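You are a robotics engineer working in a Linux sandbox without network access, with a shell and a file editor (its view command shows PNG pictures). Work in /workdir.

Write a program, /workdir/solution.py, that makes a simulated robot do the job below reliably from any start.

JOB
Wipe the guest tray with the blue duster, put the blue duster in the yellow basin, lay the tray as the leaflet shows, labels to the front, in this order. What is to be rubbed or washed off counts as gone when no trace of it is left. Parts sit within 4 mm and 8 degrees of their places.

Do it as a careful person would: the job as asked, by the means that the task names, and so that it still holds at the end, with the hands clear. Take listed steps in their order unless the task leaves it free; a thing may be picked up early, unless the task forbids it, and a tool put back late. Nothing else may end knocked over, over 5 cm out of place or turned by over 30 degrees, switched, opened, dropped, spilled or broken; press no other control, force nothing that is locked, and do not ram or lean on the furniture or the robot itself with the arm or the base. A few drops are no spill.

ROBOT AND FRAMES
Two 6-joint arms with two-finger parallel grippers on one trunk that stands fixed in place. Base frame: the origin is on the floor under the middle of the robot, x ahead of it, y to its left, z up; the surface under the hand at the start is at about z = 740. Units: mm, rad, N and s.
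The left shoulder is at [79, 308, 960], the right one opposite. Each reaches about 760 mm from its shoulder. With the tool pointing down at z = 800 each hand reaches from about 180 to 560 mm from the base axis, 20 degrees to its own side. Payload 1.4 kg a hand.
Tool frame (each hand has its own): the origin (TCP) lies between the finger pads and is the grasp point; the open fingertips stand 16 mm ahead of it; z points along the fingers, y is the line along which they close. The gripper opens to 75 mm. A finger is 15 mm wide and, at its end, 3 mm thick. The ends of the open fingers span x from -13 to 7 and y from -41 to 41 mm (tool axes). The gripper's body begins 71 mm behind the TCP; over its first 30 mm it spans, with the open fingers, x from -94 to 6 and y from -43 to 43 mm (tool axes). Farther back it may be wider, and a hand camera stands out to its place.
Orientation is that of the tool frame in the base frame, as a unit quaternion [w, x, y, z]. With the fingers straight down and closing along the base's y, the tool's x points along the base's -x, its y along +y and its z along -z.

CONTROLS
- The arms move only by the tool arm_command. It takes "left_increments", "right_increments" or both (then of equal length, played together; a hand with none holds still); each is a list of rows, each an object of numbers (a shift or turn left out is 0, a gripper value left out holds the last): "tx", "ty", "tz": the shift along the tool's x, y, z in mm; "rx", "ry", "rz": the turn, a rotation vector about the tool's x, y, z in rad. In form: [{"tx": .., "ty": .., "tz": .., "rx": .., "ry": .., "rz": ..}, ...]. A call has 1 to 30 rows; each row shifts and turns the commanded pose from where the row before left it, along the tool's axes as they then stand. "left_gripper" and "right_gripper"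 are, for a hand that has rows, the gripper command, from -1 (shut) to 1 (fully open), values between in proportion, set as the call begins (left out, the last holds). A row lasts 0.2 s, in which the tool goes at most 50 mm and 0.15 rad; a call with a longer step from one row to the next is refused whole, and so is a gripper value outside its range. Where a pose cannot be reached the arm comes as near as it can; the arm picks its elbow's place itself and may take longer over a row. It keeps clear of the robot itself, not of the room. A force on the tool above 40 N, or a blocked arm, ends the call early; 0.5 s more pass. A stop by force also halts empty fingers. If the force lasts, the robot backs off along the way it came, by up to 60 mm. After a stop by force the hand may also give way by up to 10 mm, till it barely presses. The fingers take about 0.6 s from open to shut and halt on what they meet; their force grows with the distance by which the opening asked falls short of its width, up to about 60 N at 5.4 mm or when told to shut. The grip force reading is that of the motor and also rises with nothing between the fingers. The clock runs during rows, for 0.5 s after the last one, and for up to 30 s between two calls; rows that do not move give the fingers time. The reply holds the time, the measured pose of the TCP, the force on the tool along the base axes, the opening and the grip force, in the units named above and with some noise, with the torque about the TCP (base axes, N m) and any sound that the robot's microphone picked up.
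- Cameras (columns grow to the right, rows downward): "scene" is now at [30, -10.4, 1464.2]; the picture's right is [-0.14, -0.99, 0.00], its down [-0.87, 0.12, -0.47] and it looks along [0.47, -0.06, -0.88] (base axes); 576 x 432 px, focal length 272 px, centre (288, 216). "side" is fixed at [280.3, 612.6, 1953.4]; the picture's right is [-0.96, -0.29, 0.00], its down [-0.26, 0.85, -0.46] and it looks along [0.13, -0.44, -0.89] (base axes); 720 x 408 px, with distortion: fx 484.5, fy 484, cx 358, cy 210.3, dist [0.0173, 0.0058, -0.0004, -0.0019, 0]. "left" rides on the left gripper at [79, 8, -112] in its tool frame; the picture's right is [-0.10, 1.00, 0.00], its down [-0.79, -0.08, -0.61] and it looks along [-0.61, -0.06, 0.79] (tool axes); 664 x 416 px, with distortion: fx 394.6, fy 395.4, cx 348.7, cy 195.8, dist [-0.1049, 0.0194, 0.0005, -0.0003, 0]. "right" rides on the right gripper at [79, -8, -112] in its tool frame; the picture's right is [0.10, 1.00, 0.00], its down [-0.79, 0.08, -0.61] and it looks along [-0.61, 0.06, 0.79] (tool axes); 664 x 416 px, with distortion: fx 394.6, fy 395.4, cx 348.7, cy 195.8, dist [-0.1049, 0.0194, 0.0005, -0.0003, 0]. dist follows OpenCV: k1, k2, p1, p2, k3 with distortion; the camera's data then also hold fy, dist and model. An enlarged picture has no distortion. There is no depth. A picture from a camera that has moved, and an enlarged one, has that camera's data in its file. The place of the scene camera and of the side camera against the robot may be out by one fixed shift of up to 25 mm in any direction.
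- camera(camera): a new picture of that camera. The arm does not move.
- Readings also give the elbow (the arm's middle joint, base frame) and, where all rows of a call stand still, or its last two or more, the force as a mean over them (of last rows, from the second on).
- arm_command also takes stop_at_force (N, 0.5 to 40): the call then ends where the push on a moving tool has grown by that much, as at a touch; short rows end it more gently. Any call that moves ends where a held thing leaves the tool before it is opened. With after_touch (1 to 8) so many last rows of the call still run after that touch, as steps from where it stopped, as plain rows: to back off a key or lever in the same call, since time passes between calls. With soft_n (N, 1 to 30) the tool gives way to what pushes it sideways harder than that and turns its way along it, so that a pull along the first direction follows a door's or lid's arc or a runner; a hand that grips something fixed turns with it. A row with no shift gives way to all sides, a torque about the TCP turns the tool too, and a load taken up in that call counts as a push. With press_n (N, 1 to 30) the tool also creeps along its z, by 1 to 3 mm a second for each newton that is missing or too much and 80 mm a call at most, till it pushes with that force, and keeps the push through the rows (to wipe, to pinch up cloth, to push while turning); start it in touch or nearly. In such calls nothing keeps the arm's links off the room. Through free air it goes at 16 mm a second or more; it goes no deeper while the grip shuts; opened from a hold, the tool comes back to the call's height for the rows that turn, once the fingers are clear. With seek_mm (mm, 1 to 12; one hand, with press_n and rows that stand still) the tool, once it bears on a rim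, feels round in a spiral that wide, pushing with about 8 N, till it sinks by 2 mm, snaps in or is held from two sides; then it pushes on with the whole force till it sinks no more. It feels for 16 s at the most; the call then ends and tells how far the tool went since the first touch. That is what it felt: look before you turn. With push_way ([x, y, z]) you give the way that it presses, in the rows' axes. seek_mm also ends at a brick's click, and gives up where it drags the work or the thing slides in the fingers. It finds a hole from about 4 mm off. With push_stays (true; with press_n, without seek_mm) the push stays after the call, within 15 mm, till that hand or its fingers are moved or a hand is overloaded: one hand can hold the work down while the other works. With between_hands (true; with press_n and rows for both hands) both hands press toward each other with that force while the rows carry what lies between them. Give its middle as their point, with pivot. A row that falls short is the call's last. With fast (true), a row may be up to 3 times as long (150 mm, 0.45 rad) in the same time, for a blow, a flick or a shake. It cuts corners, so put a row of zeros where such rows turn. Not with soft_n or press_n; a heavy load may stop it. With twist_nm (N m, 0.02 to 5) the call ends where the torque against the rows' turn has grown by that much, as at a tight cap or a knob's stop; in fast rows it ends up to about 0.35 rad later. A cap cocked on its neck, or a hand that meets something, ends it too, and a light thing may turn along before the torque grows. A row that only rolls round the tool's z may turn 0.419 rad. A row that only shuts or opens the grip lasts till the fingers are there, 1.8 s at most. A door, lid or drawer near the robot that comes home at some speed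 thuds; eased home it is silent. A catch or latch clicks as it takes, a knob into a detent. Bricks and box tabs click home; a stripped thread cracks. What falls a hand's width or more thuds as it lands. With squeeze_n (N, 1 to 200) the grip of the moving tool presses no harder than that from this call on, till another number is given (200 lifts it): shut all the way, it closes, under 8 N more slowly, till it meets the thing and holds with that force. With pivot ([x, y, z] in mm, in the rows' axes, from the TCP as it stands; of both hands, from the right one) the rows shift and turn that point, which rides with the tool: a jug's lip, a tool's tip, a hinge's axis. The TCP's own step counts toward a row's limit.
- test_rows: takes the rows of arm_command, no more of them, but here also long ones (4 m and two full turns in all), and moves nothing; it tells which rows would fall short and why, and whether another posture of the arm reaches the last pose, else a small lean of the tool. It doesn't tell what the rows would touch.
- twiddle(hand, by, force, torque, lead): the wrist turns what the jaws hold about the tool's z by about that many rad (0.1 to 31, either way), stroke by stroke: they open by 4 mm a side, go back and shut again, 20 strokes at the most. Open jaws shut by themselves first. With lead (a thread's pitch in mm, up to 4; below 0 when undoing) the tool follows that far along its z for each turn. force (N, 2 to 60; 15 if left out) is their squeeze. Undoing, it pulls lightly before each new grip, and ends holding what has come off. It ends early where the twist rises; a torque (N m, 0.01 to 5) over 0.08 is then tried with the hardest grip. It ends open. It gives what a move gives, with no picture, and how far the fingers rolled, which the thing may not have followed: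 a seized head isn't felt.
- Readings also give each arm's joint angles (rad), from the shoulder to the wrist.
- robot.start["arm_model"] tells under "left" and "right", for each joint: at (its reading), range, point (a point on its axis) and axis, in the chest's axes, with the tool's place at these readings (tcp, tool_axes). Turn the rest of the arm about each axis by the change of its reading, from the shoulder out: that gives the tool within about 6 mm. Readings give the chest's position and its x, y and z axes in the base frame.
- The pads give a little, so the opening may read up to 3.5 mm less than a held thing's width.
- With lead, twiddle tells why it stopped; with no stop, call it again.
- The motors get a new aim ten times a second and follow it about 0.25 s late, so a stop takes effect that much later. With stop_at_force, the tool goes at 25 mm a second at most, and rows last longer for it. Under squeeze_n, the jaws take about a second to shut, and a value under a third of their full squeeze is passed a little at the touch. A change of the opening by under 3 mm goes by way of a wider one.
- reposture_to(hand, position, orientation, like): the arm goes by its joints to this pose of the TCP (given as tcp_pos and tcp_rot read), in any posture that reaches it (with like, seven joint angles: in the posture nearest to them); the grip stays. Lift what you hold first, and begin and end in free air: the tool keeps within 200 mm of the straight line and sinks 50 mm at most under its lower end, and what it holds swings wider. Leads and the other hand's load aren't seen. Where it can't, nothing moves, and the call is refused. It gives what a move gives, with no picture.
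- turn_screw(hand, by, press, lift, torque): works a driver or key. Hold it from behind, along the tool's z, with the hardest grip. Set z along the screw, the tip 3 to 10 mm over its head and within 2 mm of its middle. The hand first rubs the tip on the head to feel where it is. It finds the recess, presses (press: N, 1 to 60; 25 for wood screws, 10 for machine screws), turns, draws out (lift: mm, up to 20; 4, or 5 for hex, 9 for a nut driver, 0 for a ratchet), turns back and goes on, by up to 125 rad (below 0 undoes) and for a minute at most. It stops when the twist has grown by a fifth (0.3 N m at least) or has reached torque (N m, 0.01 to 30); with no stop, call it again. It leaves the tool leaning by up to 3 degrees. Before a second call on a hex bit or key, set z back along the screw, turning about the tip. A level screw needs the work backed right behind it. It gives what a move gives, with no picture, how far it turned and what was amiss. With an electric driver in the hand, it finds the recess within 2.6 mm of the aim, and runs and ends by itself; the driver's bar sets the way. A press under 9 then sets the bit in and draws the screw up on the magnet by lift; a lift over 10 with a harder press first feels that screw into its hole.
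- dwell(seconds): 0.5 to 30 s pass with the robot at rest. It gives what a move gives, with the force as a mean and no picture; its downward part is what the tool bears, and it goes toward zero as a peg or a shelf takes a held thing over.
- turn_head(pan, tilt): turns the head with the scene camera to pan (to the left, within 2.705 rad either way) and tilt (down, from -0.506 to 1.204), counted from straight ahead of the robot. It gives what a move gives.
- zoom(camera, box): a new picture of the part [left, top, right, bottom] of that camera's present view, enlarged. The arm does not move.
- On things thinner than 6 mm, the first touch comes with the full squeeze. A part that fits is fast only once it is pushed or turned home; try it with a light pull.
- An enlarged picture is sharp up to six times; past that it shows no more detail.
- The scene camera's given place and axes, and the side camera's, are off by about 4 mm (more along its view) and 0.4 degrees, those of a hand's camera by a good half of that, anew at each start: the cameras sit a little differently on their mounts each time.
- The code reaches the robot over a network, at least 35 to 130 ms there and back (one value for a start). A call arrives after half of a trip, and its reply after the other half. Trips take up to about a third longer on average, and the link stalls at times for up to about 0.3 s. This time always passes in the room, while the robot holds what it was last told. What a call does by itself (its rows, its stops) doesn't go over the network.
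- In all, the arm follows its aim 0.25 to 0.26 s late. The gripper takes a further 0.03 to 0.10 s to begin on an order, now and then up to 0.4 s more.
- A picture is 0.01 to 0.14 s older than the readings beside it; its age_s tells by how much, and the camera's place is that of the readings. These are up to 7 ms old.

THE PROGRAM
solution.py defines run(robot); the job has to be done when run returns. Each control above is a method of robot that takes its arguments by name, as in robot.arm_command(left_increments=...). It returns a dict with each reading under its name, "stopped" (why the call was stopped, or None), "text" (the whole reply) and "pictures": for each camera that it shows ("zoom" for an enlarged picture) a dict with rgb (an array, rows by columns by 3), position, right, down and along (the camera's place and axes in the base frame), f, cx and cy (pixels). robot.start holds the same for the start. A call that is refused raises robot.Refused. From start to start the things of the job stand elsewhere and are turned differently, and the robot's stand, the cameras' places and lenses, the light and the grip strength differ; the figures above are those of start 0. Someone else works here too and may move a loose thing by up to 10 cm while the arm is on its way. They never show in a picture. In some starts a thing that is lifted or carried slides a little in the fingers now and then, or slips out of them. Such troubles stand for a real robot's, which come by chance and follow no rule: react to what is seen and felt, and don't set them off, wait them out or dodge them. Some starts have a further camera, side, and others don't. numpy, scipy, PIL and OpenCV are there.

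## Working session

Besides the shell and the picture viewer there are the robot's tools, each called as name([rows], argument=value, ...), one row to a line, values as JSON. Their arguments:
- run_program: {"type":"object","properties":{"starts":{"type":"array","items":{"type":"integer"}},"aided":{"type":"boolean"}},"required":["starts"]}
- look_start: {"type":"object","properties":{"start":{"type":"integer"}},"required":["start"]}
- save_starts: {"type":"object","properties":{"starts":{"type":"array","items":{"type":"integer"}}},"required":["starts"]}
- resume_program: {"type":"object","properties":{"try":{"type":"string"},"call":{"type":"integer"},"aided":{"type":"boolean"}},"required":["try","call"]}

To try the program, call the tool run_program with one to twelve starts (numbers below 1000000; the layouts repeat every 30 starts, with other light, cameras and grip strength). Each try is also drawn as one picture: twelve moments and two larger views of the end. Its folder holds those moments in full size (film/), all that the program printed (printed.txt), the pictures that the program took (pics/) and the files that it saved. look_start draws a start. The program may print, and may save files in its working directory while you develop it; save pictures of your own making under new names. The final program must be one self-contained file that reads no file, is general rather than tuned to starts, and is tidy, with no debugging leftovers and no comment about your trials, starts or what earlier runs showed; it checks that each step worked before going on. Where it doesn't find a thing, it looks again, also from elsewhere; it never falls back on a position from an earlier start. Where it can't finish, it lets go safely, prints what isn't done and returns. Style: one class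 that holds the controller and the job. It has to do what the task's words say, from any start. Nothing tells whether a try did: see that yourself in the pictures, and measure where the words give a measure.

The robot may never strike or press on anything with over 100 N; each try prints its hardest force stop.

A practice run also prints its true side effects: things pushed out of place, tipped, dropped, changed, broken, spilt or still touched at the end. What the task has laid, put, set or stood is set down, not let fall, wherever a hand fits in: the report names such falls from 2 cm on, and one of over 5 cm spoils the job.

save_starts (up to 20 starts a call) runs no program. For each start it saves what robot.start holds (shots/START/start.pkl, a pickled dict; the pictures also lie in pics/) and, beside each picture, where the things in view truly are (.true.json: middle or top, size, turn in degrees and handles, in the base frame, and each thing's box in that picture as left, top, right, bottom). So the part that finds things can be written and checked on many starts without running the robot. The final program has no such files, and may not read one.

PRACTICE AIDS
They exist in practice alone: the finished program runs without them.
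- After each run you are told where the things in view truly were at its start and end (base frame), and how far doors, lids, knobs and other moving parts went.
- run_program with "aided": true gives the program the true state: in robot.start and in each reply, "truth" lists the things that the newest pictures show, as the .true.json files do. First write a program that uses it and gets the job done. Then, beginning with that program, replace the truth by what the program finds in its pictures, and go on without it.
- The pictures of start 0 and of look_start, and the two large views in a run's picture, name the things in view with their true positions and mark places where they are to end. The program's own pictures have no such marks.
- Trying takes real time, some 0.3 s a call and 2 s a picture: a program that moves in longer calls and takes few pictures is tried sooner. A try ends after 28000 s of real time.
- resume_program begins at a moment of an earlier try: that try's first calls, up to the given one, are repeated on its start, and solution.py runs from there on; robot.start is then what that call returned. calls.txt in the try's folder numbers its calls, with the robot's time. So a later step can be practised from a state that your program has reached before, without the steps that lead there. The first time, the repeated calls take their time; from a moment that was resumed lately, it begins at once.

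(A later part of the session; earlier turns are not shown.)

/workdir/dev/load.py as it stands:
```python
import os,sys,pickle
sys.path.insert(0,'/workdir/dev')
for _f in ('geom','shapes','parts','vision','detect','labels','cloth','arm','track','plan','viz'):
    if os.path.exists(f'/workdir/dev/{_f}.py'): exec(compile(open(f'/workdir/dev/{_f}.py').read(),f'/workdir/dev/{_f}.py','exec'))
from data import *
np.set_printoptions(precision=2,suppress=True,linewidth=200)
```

```bash
cd /workdir; cat dev/arm.py dev/track.py dev/plan.py
```

```text
# ---------------------------------------------------------------- the arms
# Joints, from the shoulder out: swing, lift, elbow, wrist pitch, wrist roll, spin.

SIDES = {"left": 1.0, "right": -1.0}
JOINT_AXES = (2, 1, 1, 1, 0, 2)
LINKS = np.array([[20, 0, 0], [0, 0, 264], [-60, 0, 245], [0, 0, 74], [0, 0, 0], [44, 0, 166.3]])
JOINT_LOW = np.array([-2.55, -1.53, 0.26, -1.536, -1.53, -2.059])
JOINT_HIGH = np.array([2.55, 2.05, 3.05, 1.536, 1.53, 2.059])
FRICTION = np.array([4.5, 15.5, 6.5, 7.5, 9.3, 6.3]) / 1000
SAG = np.array([0.0, -1.3, -2.6, 0.0, 0.0, 0.0]) / 1000
SCATTER = np.array([1.8, 3.5, 4.5, 3.5, 2.2, 2.6]) / 1000
BACKLASH = np.array([3.0, 0.0, 0.0, 0.0, 2.0, 1.0]) / 1000
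FULL_OPENING = 75.0


def chain(side, q):
    """Points on the joints' axes, the axes and the tool's pose, for one or many sets of angles."""
    R, p = np.eye(3), np.array([60, 300 * side, 960]) + np.zeros(q.shape[:-1] + (3,))
    points, axes = [], []
    for k, (axis, link) in enumerate(zip(JOINT_AXES, LINKS)):
        R = R @ about(axis, q[..., k])
        points.append(p)
        axes.append(R[..., axis])
        p = p + R @ link
    return np.stack(points, -2), np.stack(axes, -2), pose(R, p)


def tool_pose(side, q):
    return chain(side, q)[2]


def joint_rates(side, q, point):
    """How a point that rides on the tool shifts and turns with each joint."""
    points, axes, _ = chain(side, q)
    return np.c_[np.cross(axes, point - points), axes].T


def solve_joints(side, T):
    """Joint angles for one or many tool poses; not a number where the arm is too short."""
    wrist = T[..., :3, 3] - T[..., :3, :3] @ LINKS[5] - [60, 300 * side, 960]
    swing = np.arctan2(wrist[..., 1], wrist[..., 0])
    M = rz(-swing) @ T[..., :3, :3]
    pitch = np.arctan2(M[..., 0, 2], M[..., 2, 2]) % (2 * np.pi)
    out = np.hypot(wrist[..., 0], wrist[..., 1]) - LINKS[0, 0] - LINKS[3, 2] * np.sin(pitch)
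    up = wrist[..., 2] - LINKS[3, 2] * np.cos(pitch)
    upper, fore = np.linalg.norm(LINKS[1:3], axis=1)
    cosine = (out ** 2 + up ** 2 - upper ** 2 - fore ** 2) / (2 * upper * fore)
    bend = np.arccos(np.where(np.abs(cosine) < 1, cosine, np.nan))
    lift = np.arctan2(out, up) - np.arctan2(fore * np.sin(bend), upper + fore * cosine)
    elbow = bend + np.arctan2(-LINKS[2, 0], LINKS[2, 2])
    return np.stack([swing, lift, elbow, pitch - lift - elbow, -np.arcsin(M[..., 1, 2].clip(-1, 1)),
                     np.arctan2(M[..., 1, 0], M[..., 1, 1])], -1)


def joint_room(q):
    """How far the angles stay from the nearest limit, the stretched elbow counting as nearer."""
    room = np.minimum(q - JOINT_LOW - [0, 0, 0.13, 0, 0, 0], JOINT_HIGH - q).min(-1)
    return np.nan_to_num(room, nan=-1.0)


def read_joints(reply, name):
    """The joint angles of a reply, refined by the tool's place, which is given more finely."""
    side, raw = SIDES[name], reply[name + "_joint angles"]
    q = np.array([-side * raw[0], raw[1], raw[3], raw[4], side * (np.pi / 2 - raw[5]), -side * raw[6]])
    place = tool_pose(side, q)[:3, 3]
    rates = joint_rates(side, q, place)[:3]
    return q + rates.T @ np.linalg.solve(rates @ rates.T + 300 ** 2 * np.eye(3),
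                                         reply[name + "_tcp_pos"] - place)


def row_between(A, B):
    step = inv(A) @ B
    return np.r_[step[:3, 3], rotvec(step[:3, :3])]


def joint_line(start, end, count):
    return start + (end - start) * np.linspace(0, 1, count + 1)[1:, None]


def tool_line(A, B, step, turn):
    """Poses that lead straight from A to B, at most a step and a turn apart."""
    move = between(A, B)
    count = int(max(np.linalg.norm(move[:3]) / step, np.linalg.norm(move[3:]) / turn)) + 1
    return np.array([twist(move * k / count, A[:3, 3]) @ A for k in range(1, count + 1)])


def least_joints(rates, miss):
    """The joint steps that best make up for a miss, given that each joint that moves adds scatter."""
    best, lowest_cost = np.zeros(6), np.inf
    for code in range(1, 64):
        used = (code >> np.arange(6)) % 2 == 1
        step = np.zeros(6)
        step[used] = np.linalg.lstsq(rates[:, used], miss, rcond=None)[0]
        cost = ((rates @ step - miss) ** 2).sum() + ((rates * SCATTER)[:, used] ** 2).sum()
        if cost < lowest_cost and np.abs(step[used]).min() > 0.0016:
            best, lowest_cost = step, cost
    return best


def finger_section(z):
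    """Back edge and thickness of a finger at this height along the tool."""
    levels = (-70, -50, -40, -30, -15, 0, 16)
    return (np.interp(z, levels, (-97, -86, -62, -50, -35, -22, -6)),
            np.interp(z, levels, (28, 28, 25, 18, 10, 6, 3)))


def hand_spheres():
    """Spheres that fill the hand: x, y, z, radius, and which way each moves as the fingers open."""
    rows = []
    for z in (14.5, 9, 3, -4, -12, -21, -31, -42, -56):
        back, thickness = finger_section(z)
        radius = thickness / 2
        count = int((7 - back - thickness) / max(thickness, 6)) + 2
        for x in np.linspace(back + radius, 7 - radius, count):
            rows += [[x, side * radius, z, radius, side] for side in (-1, 1)]
    rows += [[x, y, -84, 15, 0] for x in np.linspace(-84, -6, 5) for y in (-30, -10, 10, 30)]
    rows += [[-44, 0, z, radius, 0] for z, radius in ((-115, 36), (-145, 38), (-172, 45))]
    rows += [[x, 0, -113, 9, 0] for x in (10, 27, 44, 61)]
    rows += [[79.5 + x, y, -113.5 + z, 8.5, 0] for y in (-13, 0, 13) for x, z in ((1, 6), (6, -1), (-1, -6), (-6, 1))]
    return np.array(rows)


HAND_SPHERES = hand_spheres()


def hand_points(opening):
    """Middles of the hand's spheres in the tool frame, for one or many openings."""
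    sideways = np.asarray(opening, float)[..., None] / 2 * HAND_SPHERES[:, 4]
    return HAND_SPHERES[:, :3] + sideways[..., None] * [0, 1, 0]


def arm_spheres(side, q, tool, opening):
    """Middles and radii of spheres that fill the hand, the wrist and the forearm."""
    points = chain(side, q)[0]
    shares = np.array([[0.0], [0.25], [0.5], [0.75]])
    fore = points[..., 3:4, :] + shares * (points[..., 2:3, :] - points[..., 3:4, :])
    return (np.concatenate([apply(tool, hand_points(opening)), points[..., 4:5, :], fore], -2),
            np.r_[HAND_SPHERES[:, 3], [45] * 5])


def hand_shape(opening):
    """The hand as something that hides things from a camera."""
    def section(z, side):
        back, thickness = finger_section(z)
        return [[x, side * (opening / 2 + y), z] for x in (7, back) for y in (0, thickness)]

    fingers = [convex(section(low, side) + section(high, side))
               for side in (-1, 1) for low, high in ((16, -15), (-15, -40), (-40, -70))]
    return Record(halo=3.0, screens=fingers + [box((-97, 8), (-45, 45), (-100, -68)),
                                               box((-84, -4), (-40, 40), (-215, -100))])


def arm_shape(side, q):
    """The links of an arm and its camera as something that hides things from the head."""
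    points, _, T = chain(side, q)
    cube = box((-1, 1), (-1, 1), (-1, 1)).points
    links = [(points[1], points[2], 42), (points[2], points[3], 45), (points[3], points[4], 42),
             (apply(T, [0, 0, -113]), apply(T, [80, 0, -113]), 22)]
    return Record(halo=12.0, screens=[convex(np.r_[a + r * cube, b + r * cube]) for a, b, r in links])


# ---------------------------------------------------------------- where a hand truly is
# An arm's errors are learnt from its camera by a Kalman filter. They are: lasting offsets of the
# joints, offsets that fade as the arm moves on, the camera's seat, and the robot's stand.

LASTING, FADING, SEAT, STAND_ERROR = (slice(k, k + 6) for k in (0, 6, 12, 18))
FADING_SPREAD = np.array([2.0, 3.0, 3.0, 3.0, 3.0, 3.0]) / 1000
FIRST_DOUBT = spread(0.012, *[0.028] * 5, *FADING_SPREAD, *[2.2] * 3, *[0.005] * 3,
                     6, 6, 2, 0.004, 0.004, 0.008)
TABLE_MIDDLE = np.array([400.0, 0.0, TABLE])


def make_arm(name, start):
    side, q = SIDES[name], read_joints(start, name)
    read = tool_pose(side, q)
    return Record(name=name, side=side, q=q, command=read, in_step=False, sag=SAG.copy(),
                  play=np.zeros(6), errors=np.zeros(24), doubt=FIRST_DOUBT.copy(),
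                  mount=inv(read) @ given_pose(start["pictures"][name]),
                  opening=FULL_OPENING, gap=FULL_OPENING, held=None, grip=None, parked=False, calibrated=False)


def note_joints(arm, q):
    keep = np.ones(24)
    keep[FADING] = np.exp(-np.linalg.norm(q - arm.q) / 1.5)
    arm.errors = arm.errors * keep
    arm.doubt = arm.doubt * np.outer(keep, keep) + FIRST_DOUBT * (1 - keep ** 2)
    arm.play = np.clip(arm.play - (q - arm.q), -BACKLASH, BACKLASH)
    arm.q = q


def joint_offsets(arm):
    return arm.errors[LASTING] + arm.errors[FADING] + arm.play


def true_tool(arm, q=None):
    """Where the tool truly is at these readings, or at the present ones."""
    q = arm.q if q is None else q
    return twist(arm.errors[STAND_ERROR], TABLE_MIDDLE) @ tool_pose(arm.side, q + joint_offsets(arm))


def readings_for(arm, T):
    """The joint readings at which the tool truly has this pose, or each of these."""
    return solve_joints(arm.side, inv(twist(arm.errors[STAND_ERROR], TABLE_MIDDLE)) @ T) - joint_offsets(arm)


def camera_seat(arm):
    return twist(arm.errors[SEAT], arm.mount[:3, 3]) @ arm.mount


def carry_over(lever):
    """Turns a shift and turn about one point into those about a point that lies a lever away."""
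    return np.block([[np.eye(3), np.cross(np.eye(3), lever).T], [np.zeros((3, 3)), np.eye(3)]])


def camera_rates(arm, pivot):
    """How the camera shifts and turns, about the pivot, with each of the arm's errors."""
    tool = true_tool(arm)
    joints = joint_rates(arm.side, arm.q + joint_offsets(arm), pivot)
    seat = carry_over(pivot - apply(tool, arm.mount[:3, 3])) @ np.kron(np.eye(2), tool[:3, :3])
    return np.hstack([joints, joints, seat, carry_over(pivot - TABLE_MIDDLE)])


def learn(arm, rates, prior, step, information):
    """Takes in a measurement that has moved its prior by a step and adds this information."""
    gain = arm.doubt @ rates.T @ np.linalg.inv(prior)
    arm.errors = arm.errors + gain @ step
    arm.doubt = arm.doubt - gain @ (prior - np.linalg.inv(np.linalg.inv(prior) + information)) @ gain.T


def locate_camera(arm, view, landmarks, screens):
    """Fits the hand's picture to the things around, learns from it, and tells how well they agree.

    Where they do not, the fit is tried again with more doubt about what has been learnt.
    """
    view.T = true_tool(arm) @ camera_seat(arm)
    pivot = view.T[:3, 3] + 220 * view.T[:3, 2]
    rates, least = camera_rates(arm, pivot), 0.42
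    for doubt in (arm.doubt, arm.doubt + 0.25 * FIRST_DOUBT):
        prior = rates @ doubt @ rates.T + spread(0.4, 0.4, 0.4, 0.002, 0.002, 0.002)
        result = fit(view, landmarks, screens, pivot, 2 * prior)
        if result.support > least and result.count > 60:
            arm.doubt = doubt
            learn(arm, rates, prior, -result.step, result.information)
            view.T = true_tool(arm) @ camera_seat(arm)
            break
        if doubt is not arm.doubt or result.count < 250:
            break
        least = max(result.support + 0.2, 0.55)
    return result


# ---------------------------------------------------------------- planning

PAD = np.array([-3.0, 0.0, 8.0])
LENS_AXIS = np.array([-0.61, 0.0, 0.79])
PARKED = np.array([2.35, 0.3, 1.6, 1.24, 0.0, 0.0])
TUCKED = np.array([1.9, -0.1, 1.8, 1.44, 0.0, 0.0])
CLEAR_HEIGHT = TABLE + 125
REGRASP_COST = 3.0


def clearance(points, radii, obstacles):
    """The least gap between each set of spheres and the obstacles, up to 40 mm."""
    gaps = np.full(points.shape[:-1], 40.0)
    radii = np.broadcast_to(radii, gaps.shape)
    for thing in obstacles:
        offset = points - middle_of(thing)
        near = np.einsum("...i,...i", offset, offset) < (thing.shape.radius + radii + 40) ** 2
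        for body in thing.shape.solids if near.any() else ():
            gaps[near] = np.minimum(gaps[near], distance(points[near], body, thing.T) - radii[near])
    return gaps.min(-1)


def grasps(thing):
    """Ways to take a thing: poses of the tool, widths between the pads, and costs."""
    tools, widths, costs = [], [], []
    for place in thing.shape.pinches:
        ways = rz(np.pi * (np.arange(24) / 12 if place.axis is None else np.array([0.5, 1.5]) - place.axis / 2))
        R = ways[:, None] @ ry(np.radians(np.arange(0, 360, 5)))
        poses = thing.T @ pose(R, (ways @ place.point)[:, None] - R @ PAD).reshape(-1, 4, 4)
        tools.append(poses[(poses[:, 2, 2] < -0.42) & (np.abs(poses[:, 2, 1]) < 0.12)])
        widths += [place.width] * len(tools[-1])
        costs += [place.cost] * len(tools[-1])
    return np.vstack(tools), np.array(widths), np.array(costs)


def strained(arm, tools, widths, costs, shortfall):
    """Grasps near these that are askew or fall short, and their poses once the thing has yielded."""
    rng = np.random.default_rng(0)
    nearer = shifted(tools, 0.16 * ([60, 300 * arm.side, 0] - tools[:, :3, 3]) * [1, 1, 0])
    promise = (tools[:, 2, 2] < -0.5) * (joint_room(readings_for(arm, nearer)) > 0) + 1e-3
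    chosen = rng.choice(len(tools), 40000, p=promise / promise.sum())
    pitch, yaw, skew, short, high = rng.uniform(-1, 1, (5, len(chosen)))
    tools, ahead = tools[chosen], unit(tools[chosen, :3, 2] * [1, 1, 0])
    yaw, skew, short, high = 0.45 * yaw ** 3, 0.5 * skew ** 5, shortfall * short ** 2, 8 * high ** 2
    places = apply(tools, PAD) - short[:, None] * ahead + high[:, None] * UP
    square = tools[:, :3, :3] @ ry(0.045 * pitch)
    askew = rz(yaw) @ Rotation.from_rotvec(np.cross(tools[:, :3, 1], UP) * skew[:, None]).as_matrix() @ square
    costs = costs[chosen] + 1 + 6 * np.abs(yaw) + 10 * np.abs(skew) + short / 2.5 + high / 6
    return pose(askew, places - askew @ PAD), pose(square, places - square @ PAD), widths[chosen], costs


def reach_costs(arm, tools, rise):
    """How awkward these poses are for the arm, which also has to get that far above them."""
    room = np.minimum(*(joint_room(readings_for(arm, shifted(tools, z * UP))) for z in (0, rise)))
    tilt = np.arccos(np.clip(-tools[:, 2, 2], -1, 1))
    costs = 1.5 * tilt ** 2 + 1.5 * np.clip(1 - room / 0.25, 0, 1) ** 2
    return np.where((room > 0.02) & (tilt < 1.15), costs, np.inf)


def room_costs(arm, tools, widths, margins, obstacles, thing, ample=14.0):
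    """How tight it is for the open hand around a thing at these poses, and the openings that suit."""
    q, costs, openings = readings_for(arm, tools), [], []
    for margin, cost in margins:
        opening = np.minimum(widths + margin, FULL_OPENING)
        points, radii = arm_spheres(arm.side, q, tools, opening)
        gap = clearance(points, radii, obstacles)
        over_table = points[..., 2] - radii - TABLE
        blocked = (gap < 1) | (over_table.min(1) < 1.5) | (clearance(points, radii, thing) < 1)
        body = np.minimum(gap, over_table[:, radii > 8].min(1))
< truncated lines 323-326 >
...ngs)[best]


def rise_over(T, shape, obstacles):
    """How far a thing at T has to rise to be free of whatever it stands in."""
    probe_points = apply(T, shape.skin[:, :3])
    tops = [apply(other.T, other.shape.skin[:, :3])[:, 2].max() for other in obstacles
            if other.shape.floor and clearance(probe_points, 0.0, [other]) < 8]
    return max([lowest(shape, T)] + tops) - lowest(shape, T)


def pick_options(arm, thing, obstacles, shortfall=None):
    """The best grasps that this arm can take a thing with; given a shortfall, strained ones."""
    tools, widths, costs = grasps(thing)
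    square = tools
    if shortfall is not None:
        tools, square, widths, costs = strained(arm, tools, widths, costs, shortfall)
    tips = apply(tools, hand_points(widths + 8)[:, HAND_SPHERES[:, 2] > 0])[..., 2].min(1) - 1.5
    rise = np.maximum(lowest(thing.shape, thing.T) + np.where(widths < 10, 7.0, 3.5) - tips, 0)
    tools, square = shifted(tools, rise[:, None] * UP), shifted(square, rise[:, None] * UP)
    costs = np.where(rise < 10, costs + rise / 6, np.inf)
    costs += reach_costs(arm, tools, rise_over(thing.T, thing.shape, obstacles) + 35)
    order = np.argsort(costs)[:np.isfinite(costs).sum()]
    openings, itself = np.zeros(len(costs)), [] if thing.shape is DUSTER else [thing]
    for batch in np.array_split(order, len(order) // 500 + 1)[:6]:
        tight, openings[batch] = room_costs(arm, tools[batch], widths[batch], ((24, 0), (14, 0.5), (8, 2)),
                                            obstacles, itself)
        costs[batch] += tight
        chosen = np.flatnonzero(np.isfinite(costs) & (openings > 0))
        if len(chosen) > 150:
            break
    return Record(tools=tools[chosen], grips=inv(square[chosen]) @ thing.T, widths=widths[chosen],
                  openings=openings[chosen], costs=costs[chosen])


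def move_with(arm, picks, k, **more):
    return Record(arm=arm, tool=picks.tools[k], grip=picks.grips[k], width=picks.widths[k],
                  opening=picks.openings[k], **more)


def best_place(arm, shape, picks, targets, obstacles, final, drop=0.0):
    """The cheapest of these grasps and target poses, or nothing.

    A final place needs a good view. Where the fingers have no room, the thing is let go a little above.
    """
    pick, target = (k.ravel() for k in np.indices((len(picks.costs), len(targets))))
    tools = shifted(targets[target] @ inv(picks.grips)[pick], drop * UP)
    grazing = np.clip(0.55 + tools[:, 2, :3] @ LENS_AXIS, 0, 1)
    costs = picks.costs[pick] + (8 / shape.play if final else 1) * grazing + drop / 3
    costs += reach_costs(arm, tools, rise_over(targets[0], shape, obstacles) + 35)
    order = np.argsort(costs)[:np.isfinite(costs).sum()]
    best = None
    for batch in np.array_split(order, len(order) // 80 + 1)[:12]:
        if not len(batch) or best and best.cost < costs[batch[0]] + 0.3:
            break
        tight, openings = room_costs(arm, tools[batch], picks.widths[pick[batch]],
                                     ((20, 0), (12, 0.2), (6, 0.6)), obstacles, [])
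        k = np.argmin(costs[batch] + tight)
        if costs[batch[k]] + tight[k] < (best.cost if best else np.inf):
            best = move_with(arm, picks, pick[batch[k]], cost=costs[batch[k]] + tight[k], release=openings[k],
                             target=targets[target[batch[k]]], drop=drop, kind="lay" if final else "set aside")
    if best is None and len(order) and drop < 6 and (shape is SOAP or len(picks.costs) == 1):
        return best_place(arm, shape, picks, targets, obstacles, final, drop + 2)
    return best


def cheapest(moves):
    return min((move for move in moves if move), key=lambda move: move.cost, default=None)


def radius_from(arm, places):
    return np.linalg.norm(places[..., :2] - [60, 300 * arm.side], axis=-1)


def nearest(arms, place):
    return min(arms, key=lambda arm: radius_from(arm, place))


def places_within(region, margin, step):
    """Places on the table that lie within a convex region, grown by a margin."""
    places = level_grid(SEARCH_AREA, step, TABLE).reshape(-1, 3)
    return places[(places[:, :2] @ region[:, :2].T + region[:, 2] < margin).all(1)]


def free_spots(giver, taker, shape, obstacles, region):
    """Roomy places on the table or the tray where one arm can leave a thing for another, or itself."""
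    places = places_within(region, -10, 15)
    around = np.r_[[[0, 0, 12]], 25 * rz(np.arange(8) * np.pi / 4)[:, :, 0] + 30 * UP,
                   70 * rz(np.arange(8) * np.pi / 4)[:, :, 0] + 60 * UP]
    costs = sum(np.clip(1 - clearance(places[:, None] + point, 0.0, obstacles) / 30, 0, 1) for point in around) / 2
    for arm, far in ((giver, 450), (taker, 400)):
        costs += (np.maximum(radius_from(arm, places) - far, 0) + np.maximum(260 - radius_from(arm, places), 0)) / 80
    spots = []
    while len(spots) < 8 and np.isfinite(costs.min()):
        place = places[costs.argmin()]
        costs[np.linalg.norm(places - place, axis=1) < 20 + shape.radius / 3] = np.inf
        spots.append(np.r_[place[:2], support_level(place, obstacles)])
    return spots


def stages_at(spot, shape, rest, obstacles):
    """The poses in which a thing can lie at a spot in this way, well apart from all else."""
    poses = flat(*spot, np.arange(24) * np.pi / 12) @ rest
    points = apply(poses, shape.skin[:, :3])
    points[..., 2] = np.maximum(points[..., 2], TABLE + 16)
    return poses[clearance(points, 0.0, obstacles) > 10]


def plan_lay(options, shape, targets, obstacles):
    return cheapest(best_place(arm, shape, picks, targets, obstacles, True) for arm, picks in options)


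def plan_aside(arms, giver, picks, thing, targets, obstacles, region, rival=np.inf):
    """A move that sets a thing down where it can be taken anew and laid, if that beats the rival."""
    taker = nearest(arms, targets[0, :3, 3])
    rests = thing.shape.rests if thing.T[2, 2] < -0.5 else thing.shape.rests[:1]
    best, budget = None, 14
    for spot in free_spots(giver, taker, thing.shape, obstacles, region):
        for stages in (stages_at(spot, thing.shape, rest, obstacles) for rest in rests):
            for _ in range(4):
                move = len(stages) and budget and best_place(giver, thing.shape, picks, stages, obstacles, False)
                if not move or move.cost + REGRASP_COST + 1 > rival:
                    break
                staged = Record(shape=thing.shape, T=move.target)
                onward = plan_lay([(arm, pick_options(arm, staged, obstacles)) for arm in arms],
                                  thing.shape, targets, obstacles)
                move.cost += REGRASP_COST + (onward.cost if onward else 50)
                if move.cost < rival:
                    best, rival = move, move.cost
                stages, budget = stages[np.linalg.norm(stages - move.target, axis=(1, 2)) > 0.6], budget - 1
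    return best


def plan_move(arms, thing, targets, obstacles, region, ready=True):
    """The next move of a standing thing towards one of the targets; if it is not ready for them, aside."""
    for shortfall in (None, 0.0):
        options = [(arm, pick_options(arm, thing, obstacles, shortfall)) for arm in arms]
        giver, picks = min(options, key=lambda option: option[1].costs.min(initial=np.inf))
        if len(picks.costs):
            direct = plan_lay(options, thing.shape, targets, obstacles) if ready and shortfall is None else None
            rival = direct.cost if direct else np.inf
            if rival < picks.costs.min() + REGRASP_COST + 1:
                return direct
            return plan_aside(arms, giver, picks, thing, targets, obstacles, region, rival) or direct
    return plan_draw(arms, thing, obstacles)


def plan_draw(arms, thing, obstacles):
    """A move that slides a thing along the table, to where it is better in reach."""
    arm = nearest(arms, thing.T[:3, 3])
    picks = pick_options(arm, thing, obstacles, shortfall=20.0)
    inward = unit(([60, 300 * arm.side, 0] - thing.T[:3, 3]) * [1, 1, 0])
    shares = np.linspace(0.15, 1, 7)[:, None]
    for k in np.argsort(picks.costs)[:60:4]:
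        for length, angle in ((length, angle) for length in (90, 60, 35) for angle in (0, -0.4, 0.4, -0.8, 0.8)):
            way = length * rz(angle) @ inward
            tools = shifted(picks.tools[k], shares * way + 3 * UP)
            q = readings_for(arm, tools)
            if (joint_room(q).min() > 0.02
                    and clearance(*arm_spheres(arm.side, q, tools, picks.openings[k]), obstacles).min() > 3
                    and clearance(apply(shifted(thing.T, shares * way + 3 * UP), thing.shape.skin[:, :3]),
                                  0.0, obstacles).min() > 6):
                return move_with(arm, picks, k, cost=picks.costs[k], release=picks.openings[k],
                                 target=shifted(thing.T, way), drop=0.0, kind="draw")
    return None


def viewpoint(arm, point, obstacles, tool=None, outlooks=(380 * UP,)):
    """Readings at which the hand is above all things and its camera sees a point, or nothing.

    They are near to those of a tool pose, if that is given; else the camera is near to an outlook,
    which is counted from the point.
    """
    swing = np.arctan2(point[1] - 300 * arm.side, point[0] - 60)
    R = [rz(swing + turn) @ ry(np.pi - tilt) for tilt in (-0.3, 0, 0.3, 0.6) for turn in np.arange(-2, 2.1, 0.5)]
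    if tool is not None:
        R += [rot(share * np.cross(tool[:3, 2], -UP) + turn * UP) @ tool[:3, :3]
              for share in (0, 0.3, 0.6, 1.0) for turn in (0, -0.4, 0.4, -0.9, 0.9)]
    R = np.array(R)
    seen = arm.mount[:3, 3] + np.outer([190, 230, 270, 310, 350, 400, 460], [-0.39, 0.0, 0.92])
    tools = pose(R[:, None], point - np.einsum("rij,dj->rdi", R, seen)).reshape(-1, 4, 4)
    q = readings_for(arm, tools)
    tools, q = tools[joint_room(q) > 0.04], q[joint_room(q) > 0.04]
    if not len(q):
        return None
    if tool is None:
        costs = np.linalg.norm(apply(tools, arm.mount[:3, 3])[:, None] - point - outlooks, axis=-1).min(1) / 60
    else:
        costs = (np.linalg.norm(np.nan_to_num(q - readings_for(arm, tool)), axis=1)
                 + np.linalg.norm(tools[:, :3, 3] - point, axis=1) / 100)
    points, radii = arm_spheres(arm.side, q, tools, arm.gap)
    costs += np.maximum(CLEAR_HEIGHT - (points[..., 2] - radii).min(1), 0) / 8
    return q[np.argmin(costs + np.maximum(20 - clearance(points, radii, obstacles), 0))]


def plan_rub(arm, places, obstacles):
    """The cheapest turn of the tool in which the shut hand can pass over all these places."""
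    swing = np.arctan2(places[:, 1].mean() - 300 * arm.side, places[:, 0].mean() - 60)
    best = Record(cost=np.inf)
    for tilt in np.arange(-0.3, 0.95, 0.15):
        for spin in np.arange(-1.6, 1.7, 0.4):
            tools = pose(rz(swing) @ ry(np.pi - tilt) @ rz(spin), places)
            cost = reach_costs(arm, tools, 30.0).max() + 0.1 * abs(spin)
            if cost < best.cost:
                cost += room_costs(arm, tools, np.full(len(tools), 10.0), ((0, 0),), obstacles, [], 28.0)[0].max()
                best = min(best, Record(cost=cost, R=tools[0, :3, :3]), key=lambda option: option.cost)
    return best


def moving_spheres(arm, q):
    """The spheres of an arm at these readings, with what it holds."""
    tool = true_tool(arm, q)
    points, radii = arm_spheres(arm.side, q, tool, arm.gap)
    if arm.held is None:
        return points, radii
    skin = apply(arm.grip, arm.held.shape.skin[::2, :3])
    return np.concatenate([points, apply(tool, skin)], -2), np.r_[radii, np.ones(len(skin))]


def underside(arm, q):
    points, radii = moving_spheres(arm, q)
    return (points[..., 2] - radii).min(-1)


def reachable_part(arm, tools):
    """The readings for a run of poses, as far as the arm can follow it."""
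    path = readings_for(arm, tools)
    room = np.nan_to_num(np.minimum(path - JOINT_LOW - [0, 0, 0.1, 0, 0, 0], JOINT_HIGH - path).min(-1), nan=-1)
    return path[np.cumsum(room < 0) == 0]


def raised(arm, path, level=CLEAR_HEIGHT):
    """The path with the arm lifted at the shoulder wherever the hand or its load is below the level."""
    path = path.copy()
    for _ in range(3):
        lever = radius_from(arm, true_tool(arm, path)[:, :3, 3])
        path[:, 1] -= np.maximum(level - underside(arm, path), 0) / np.maximum(lever, 200)
    return path


def ascent(arm, q, level=CLEAR_HEIGHT):
    """A path from these readings as straight up as can be, until hand and load are above the level."""
    tool = true_tool(arm, q)
    height = max(level - underside(arm, q), 0)
    path = np.vstack([q, reachable_part(arm, tool_line(tool, shifted(tool, height * UP), 10.0, 0.1))])
    return np.vstack([path, raised(arm, path[-1:], level)])


def route(arm, start, goal, obstacles):
    """A path of readings that goes up, over all low things and round the tall ones, and down."""
    up, down = ascent(arm, start), ascent(arm, goal)[::-1]
    start, goal = up[-1], down[0]
    ends = clearance(*moving_spheres(arm, np.array([start, goal])), obstacles).min()
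    first, last = (np.r_[q[0], TUCKED[1:5], q[5]] for q in (start, goal))
    paths, gaps = [], []
    for stops in ([], [(start + last) / 2], [(first + goal) / 2], [first], [last], [first, last]):
        stops = [start] + stops + [goal]
        paths.append(raised(arm, np.vstack([joint_line(a, b, int(np.abs(b - a).max() / 0.05) + 1)
                                            for a, b in zip(stops, stops[1:])])))
        gaps.append(clearance(*moving_spheres(arm, paths[-1]), obstacles).min())
        if gaps[-1] > min(25, ends - 2):
            break
    return up, paths[np.argmax(gaps)], down


def paced(side, path, speed):
    """The path, after its first point, in steps of one row each that start and end gently."""
    tools = tool_pose(side, path)
    turns = Rotation.from_matrix(tools[1:, :3, :3] @ np.swapaxes(tools[:-1, :3, :3], 1, 2)).magnitude()
    lengths = np.max([np.linalg.norm(np.diff(tools[:, :3, 3], axis=0), axis=1), 330 * turns,
                      330 * np.abs(np.diff(path, axis=0)).max(1)], axis=0)
    gone = np.r_[0, np.cumsum(lengths + 1e-6)]
    count = int(gone[-1] / (0.2 * speed) + 1.8)
    steps = np.minimum(np.minimum(np.arange(count), np.arange(count)[::-1]) + 1, 2)
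    marks = gone[-1] * np.cumsum(steps) / steps.sum()
    return np.array([np.interp(marks, gone, column) for column in path.T]).T


def aims_for(arm, path):
    """What to command so that the soft joints follow a path: each that moves is led by its friction."""
    anchor, way, aims = arm.q, np.zeros(6), []
    for q in path:
        moves = np.abs(q - anchor) > 0.0015
        way, anchor = np.where(moves, np.sign(q - anchor), way), np.where(moves, q, anchor)
        aims.append(anchor + arm.sag + way * (FRICTION + BACKLASH) + np.abs(way) * arm.play)
    return np.clip(aims, JOINT_LOW - 0.03, JOINT_HIGH + 0.03), way
```

```bash
cd /workdir; cat dev/ctl.py dev/ctl_job.py
```

```text
# ---------------------------------------------------------------- the controller

ROW_KEYS = ("tx", "ty", "tz", "rx", "ry", "rz")
MOST_TRIES = 9


def tolerances(sideways, height, lean, turn):
    """Weights under which a miss by one of these amounts counts as one."""
    return np.diag(1 / np.array([sideways, sideways, height, lean, lean, turn]))


class GuestTray:
    """Controls the two arms and the cameras, and does the job with them."""

    def __init__(self, robot):
        self.robot = robot
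        self.arms = [make_arm(name, robot.start) for name in SIDES]
        self.things = make_things()
        self.tray, self.basin, self.duster = (self.things[name] for name in ("tray", "basin", "duster"))
        self.parts = [self.things[row[0]] for row in LAYOUT]
        self.head = self.region = None
        self.wiped = self.disturbed = False

    def standing(self, *without):
        """The things whose places are known and that no hand holds."""
        without = [id(thing) for thing in (*without, *(arm.held for arm in self.arms))]
        return [thing for thing in self.things.values() if thing.T is not None and id(thing) not in without]

    def obstacles(self, *without):
        return self.standing(*without) + [PLATE]

    # ------------------------------------------------------------ moving

    def note(self, reply):
        for arm in self.arms:
            note_joints(arm, read_joints(reply, arm.name))
            arm.gap = reply[arm.name + "_finger_gap"]
        return reply

    def send(self, arm, poses, opening=None, **options):
        """Commands a run of poses, one row each, and tells whether the arm was let finish it."""
        rows = []
        for T in poses:
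            for step in tool_line(arm.command, T, 48.0, 0.145):
                rows.append(dict(zip(ROW_KEYS, row_between(arm.command, step).tolist())))
                arm.command = step
        if opening is not None:
            arm.opening = float(np.clip(opening, 0, FULL_OPENING))
            options[arm.name + "_gripper"] = 2 * arm.opening / FULL_OPENING - 1
        for first in range(0, len(rows), 30):
            options[arm.name + "_increments"] = rows[first:first + 30]
            reply = self.note(self.robot.arm_command(**options))
            if reply["stopped"] or "out of reach" in reply["text"]:
                break
        else:
            if np.linalg.norm(arm.command[:3, 3] - tool_pose(arm.side, arm.q)[:3, 3]) < 35:
                return True
        arm.command, arm.in_step = tool_pose(arm.side, arm.q + arm.sag), False
        return False

    def get_in_step(self, arm):
        """Makes the commanded pose known again, after the robot has changed it by itself."""
        T = tool_pose(arm.side, arm.q + arm.sag)
        x, y, z, w = Rotation.from_matrix(T[:3, :3]).as_quat().tolist()
        try:
            self.note(self.robot.reposture_to(hand=arm.name, position=T[:3, 3].tolist(), orientation=[w, x, y, z]))
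            arm.command, arm.in_step = T, True
        except self.robot.Refused:
            arm.command = T

    def follow(self, arm, legs, speed=180.0, free=True, **options):
        """Moves along paths of readings, one after another. In free air, the arm's sag is learnt."""
        steps = [arm.q[None]]
        for leg in legs:
            if len(leg) and np.abs(leg - steps[-1][-1]).max() > 0.0015:
                steps.append(paced(arm.side, np.vstack([steps[-1][-1], leg]), speed))
        aims, way = aims_for(arm, np.vstack(steps[1:] or steps))
        finished = self.send(arm, tool_pose(arm.side, aims), **options)
        if finished and free and arm.in_step:
            arm.sag += 0.25 * np.abs(way) * np.clip(aims[-1] - way * FRICTION - arm.sag - arm.q, -0.012, 0.012)
        return finished

    def line(self, arm, T, speed=90.0, **options):
        """Moves the tool straight towards a pose, as far as the arm reaches."""
        return self.follow(arm, [reachable_part(arm, tool_line(true_tool(arm), T, 8.0, 0.05))], speed, **options)

    def rise(self, arm, level=CLEAR_HEIGHT):
        """Lifts the hand and its load straight up, above a level."""
        if underside(arm, arm.q) < level - 3:
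            self.follow(arm, [ascent(arm, arm.q, level)], 110.0, free=False)
        if not arm.in_step:
            self.get_in_step(arm)

    def travel(self, arm, goal, **options):
        """Takes the arm, over all things, to these readings; the other arm makes way first."""
        if goal is None or not np.isfinite(goal).all():
            return False
        for other in self.arms:
            if other is not arm:
                self.park(other)
        if not arm.in_step:
            self.rise(arm)
        out = self.parking_way(arm)[::-1] if arm.parked else arm.q[None]
        arm.parked = False
        up, over, down = route(arm, out[-1], goal, self.obstacles())
        legs = [np.vstack([out, up]), over, down]
        return self.follow(arm, [np.vstack(legs[:2]), down] if len(out) > 1 else legs, **options)

    @staticmethod
    def parking_way(arm):
        """Out of the head's view, with the arm drawn in while it passes the side."""
        return np.array([TUCKED - [0.6, 0, 0, 0, 0, 0], TUCKED, PARKED]) * [arm.side, 1, 1, 1, 1, 1]

    def park(self, arm):
        for _ in range(3):
            if not arm.parked and not arm.held:
                if not arm.in_step:
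                    self.rise(arm)
                way = self.parking_way(arm)
                up, over, down = route(arm, arm.q, way[0], self.obstacles())
                arm.parked = self.follow(arm, [up, np.vstack([over, down, way])], 210.0)

    def settle(self, arm, goal, point, weights, tries=4):
        """Moves the fewest joints till the weighted miss, at a point of the tool, is below one."""
        for attempt in range(tries):
            tool = true_tool(arm)
            at = apply(tool, point)
            miss = weights @ np.r_[apply(goal, point) - at, between(tool, goal)[3:]]
            if np.linalg.norm(miss) < 1:
                return attempt
            step = least_joints(weights @ joint_rates(arm.side, arm.q, at), miss)
            step *= 0.12 / max(np.abs(step).max(), 0.12)
            if not self.follow(arm, [np.clip(arm.q + step, JOINT_LOW, JOINT_HIGH)[None]], 60.0):
                break
        return tries

    def set_fingers(self, arm, opening, **options):
        self.send(arm, [arm.command] * 2, opening, **options)

    # ------------------------------------------------------------ seeing

    def overview(self, points=None):
        """An enlarged picture from the head, put together from tiles, of these points or the table."""
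        size, tile = np.array(self.head.rgb.shape[1::-1]), np.array([144, 108])
        low, high = np.array([0, 45]), np.array([size[0], 369])
        if points is not None:
            pixels = np.clip(project(self.head, points)[0], 0, size)
            low, high = pixels.min(0), pixels.max(0)
        counts = np.maximum(np.ceil((high - low) / tile), 1).astype(int)
        corner = np.clip((low + high - counts * tile) // 2, 0, size - counts * tile).astype(int)
        tiles = [[self.robot.zoom(camera="scene", box=np.r_[corner + tile * (i, j), corner + tile * (i + 1, j + 1)].tolist())
                  ["pictures"]["zoom"] for i in range(counts[0])] for j in range(counts[1])]
        rgb = np.vstack([np.hstack([picture["rgb"] for picture in row]) for row in tiles])
        return make_view({**tiles[0][0], "rgb": rgb}, self.head.T)

    def look(self, arm, *unsure):
        """A picture from the hand, placed by the things in it, apart from those given as unsure.

        If one of these landmarks does not show, the table counts as disturbed until the next survey.
        """
        rows, columns = self.robot.start["pictures"][arm.name]["rgb"].shape[:2]
        view = make_view(self.robot.zoom(camera=arm.name, box=[0, 0, columns, rows])["pictures"]["zoom"], None)
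        view.blinds.append(Record(T=true_tool(arm), shape=hand_shape(arm.gap)))
        view.screens = self.standing() + view.blinds
        if arm.held is not None:
            view.screens.append(Record(T=true_tool(arm) @ arm.grip, shape=arm.held.shape))
        landmarks = self.standing(*unsure)
        view.agreement = locate_camera(arm, view, landmarks, view.screens)
        for thing, share in zip(landmarks, view.agreement.shares):
            if arm.calibrated and share < 0.25 * thing.shape.crisp and thing.alarms < 2:
                thing.alarms += 1
                self.disturbed = True
        return view

    def calibrate(self, arm):
        """Looks at the tray with the wrist turned in several ways, to learn the arm's errors."""
        places = apply(self.tray.T, [[x, y, 0] for x in (-130, 0, 130) for y in (-80, 0, 80)])
        place = min(places, key=lambda place: abs(radius_from(arm, place) - 340) - place[0] / 4)
        for _ in range(0 if arm.calibrated else 2):
            good = 0
            for tilt, spin in ((0.0, 1.2), (0.45, 0.0), (0.0, -1.2)):
                swing = np.arctan2(place[1] - 300 * arm.side, place[0] - 60)
                tool = pose(rz(swing) @ ry(np.pi - tilt) @ rz(spin), place)
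                self.travel(arm, viewpoint(arm, place, self.obstacles(), tool))
                good += self.look(arm).agreement.support > 0.48
            if good == 3:
                break
            self.survey()
        arm.calibrated = True

    def riders(self, thing):
        """The parts that sit in their places in a thing."""
        return [part for part in self.parts if part.holder is thing and part.T is not None and thing.T is not None
                and not any(part is arm.held for arm in self.arms)
                and np.linalg.norm(part.T[:3, 3] - home_pose(part)[:3, 3]) < 15]

    def correct(self, thing, motion):
        """Moves what is known of a thing's pose, and that of all that sits in it."""
        for rider in self.riders(thing):
            self.correct(rider, motion)
        thing.T = motion @ thing.T

    def sight(self, arm, thing, shift=3.0):
        """Looks at a standing thing from the hand and corrects its pose; if it is not there, forgets it."""
        view = self.look(arm, thing)
        if thing is self.duster:
            there = duster_share(view, thing) > 0.6
        else:
            for width in (shift, 7.0):
                result = fit_level(view, thing, view.screens, width, width / 40)
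                there = result.count > 20 and result.support > (0.55 if width == shift else 0.7) * thing.shape.crisp
                if there:
                    self.correct(thing, result.motion)
                    read_label(view, thing, view.screens)
                    break
        if not there:
            thing.missed_at.append(middle_of(thing))
            forget(thing)
        return there

    def visit(self, thing, **options):
        """Takes the nearer hand to where it sees a thing, and looks at it."""
        arm = nearest(self.arms, middle_of(thing))
        self.calibrate(arm)
        return (thing.T is not None and self.travel(arm, viewpoint(arm, middle_of(thing), self.obstacles(), **options))
                and self.sight(arm, thing))

    def first_survey(self):
        """Turns the head to the table, corrects its camera by the tray, and finds everything."""
        for arm in self.arms:
            self.park(arm)
        for pan in (0.1 + 0.4 * self.robot.start["head pan, tilt"][0], 0.0, 0.35, -0.3):
            self.robot.turn_head(pan=pan, tilt=1.05)
            picture = self.robot.camera(camera="scene")["pictures"]["scene"]
            self.head = make_view(picture, given_pose(picture))
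            view = self.overview()
            find_tray(view, colour_maps(view), self.tray)
            if self.tray.T is not None:
                self.head.T = view.T
                find_leaflet(view, self.things["leaflet"])
                self.survey(view)
                outlines = [apply(thing.T, thing.shape.skin[:, :3]) for thing in self.standing(self.things["leaflet"])]
                self.region = ConvexHull(np.vstack(outlines)[:, :2]).equations
                self.search()
                return True
        return False

    def survey(self, view=None):
        """Checks from the head that everything is where it is thought to be, and finds what is not."""
        if view is None:
            for arm in self.arms:
                self.park(arm)
            view = self.overview()
        for arm in (arm for arm in self.arms if arm.held):
            view.blinds += [Record(T=np.eye(4), shape=arm_shape(arm.side, arm.q + joint_offsets(arm))),
                            Record(T=true_tool(arm), shape=hand_shape(arm.gap)),
                            Record(T=true_tool(arm) @ arm.grip, shape=arm.held.shape)]
        self.disturbed = False
        for thing in self.standing(self.duster):
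            result = fit_level(view, thing, self.standing() + view.blinds, 2.0, 0.03)
            if result.count < 25 or result.support > 0.55 * thing.shape.crisp:
                if np.linalg.norm(result.step[:3]) > 3.5 or thing is self.tray:
                    self.correct(thing, result.motion)
            elif thing is self.tray:
                self.follow_tray(view)
            elif thing.shape is LEAFLET:
                find_leaflet(view, thing)
            else:
                forget(thing)
        for part in self.missing(self.parts):
            trial = part.tries and part.holder.T is not None and Record(shape=part.shape, T=home_pose(part))
            result = trial and fit_level(view, trial, self.standing() + view.blinds, 1.5, 0.03)
            if result and result.count > 25 and result.support > 0.75 * part.shape.crisp:
                part.T = result.motion @ trial.T
        self.find_missing(view, SEARCH_AREA)
        if not any(arm.held is self.duster for arm in self.arms):
            self.duster.T = find_duster(view, self.standing())
        for thing in self.standing():
            read_label(view, thing, self.standing() + view.blinds)
        return view

    def follow_tray(self, view):
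        """Finds the tray anew, after it has been moved."""
        trial = Record(shape=TRAY, T=None)
        find_tray(Record(**vars(view)), colour_maps(view), trial)
        if trial.T is not None:
            T = fit_level(view, trial, view.blinds, 3.0, 0.01).motion @ trial.T
            turn = wrap(heading(T) - heading(self.tray.T), np.pi)
            self.correct(self.tray, flat(*T[:3, 3], heading(self.tray.T) + turn) @ inv(self.tray.T))

    def missing(self, things):
        return [thing for thing in things if thing.T is None and not any(thing is arm.held for arm in self.arms)]

    def find_missing(self, view, area):
        maps = self.missing([self.basin] + self.parts) and colour_maps(view, self.standing() + view.blinds)
        for group, tumbled in (([self.basin], False), (self.parts, False), (self.parts, True)):
            if self.missing(group):
                find(view, maps, self.missing(group), self.standing(self.duster), tumbled, area)

    def search(self):
        """Looks from the hands for what the head has not found: where it was, in the shadows, elsewhere."""
        sought = [thing for thing in self.missing([self.basin] + self.parts) if thing.searches < 3]
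        for thing in sought:
            thing.searches += 1
            if thing.last is not None:
                thing.T = thing.last
                self.visit(thing, outlooks=(250 * UP,))
        places = places_within(self.region, 110, 25) + 8 * UP
        places = places[(clearance(places[:, None], 0.0, self.obstacles()) > 5)
                        & (np.minimum(*(radius_from(arm, places) for arm in self.arms)) < 760)]
        hidden_by_parts, hidden_by_leaflet = (
            ~unobstructed(self.head.T[:3, 3], places, np.zeros(len(places)), screens)
            for screens in (self.standing(self.things["leaflet"]), self.standing(*self.parts)))
        unseen = 0.03 + hidden_by_parts + 0.1 * hidden_by_leaflet
        near = np.linalg.norm(places[:, None] - places, axis=-1) < 150
        for _ in range(12):
            if not self.missing(sought):
                break
            k = np.argmax(near @ unseen)
            arm = nearest(self.arms, places[k])
            self.calibrate(arm)
            if self.travel(arm, viewpoint(arm, places[k], self.obstacles())):
                view = self.look(arm)
                self.find_missing(view, places[k, :2, None] + [-220, 220])
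                unseen[near[k] & in_frame(view, project(view, places)[0], 30)
                       & unobstructed(view.T[:3, 3], places, np.zeros(len(places)), view.screens)] = 0
            unseen[near[k]] *= 0.3

    # ------------------------------------------------------------ the job

    def work(self):
        if self.first_survey() and self.basin.T is not None:
            self.wiped = self.wipe()
            if self.duster_in_basin():
                self.lay_tray()

    def finish(self):
        """Empties the hands and takes them clear."""
        for arm in self.arms:
            if self.still_holds(arm):
                self.give_back(arm)
            self.park(arm)

    def left_undone(self):
        if self.tray.T is None:
            return ["everything: the tray was not found"]
        return (["wiping the tray"] * (not self.wiped) + ["putting the duster in the basin"] * (not self.duster_in_basin())
                + [f"laying the {part.name}" for part in self.parts if not self.in_place(part, 1.6)])


def run(robot):
    job = GuestTray(robot)
    try:
        job.work()
    except robot.Refused as refusal:
        print("Stopped early, as a call was refused:", refusal)
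    job.finish()
    undone = job.left_undone()
    print("Not done: " + ", ".join(undone) if undone else "Done: tray wiped, duster in the basin, tray laid.")
```

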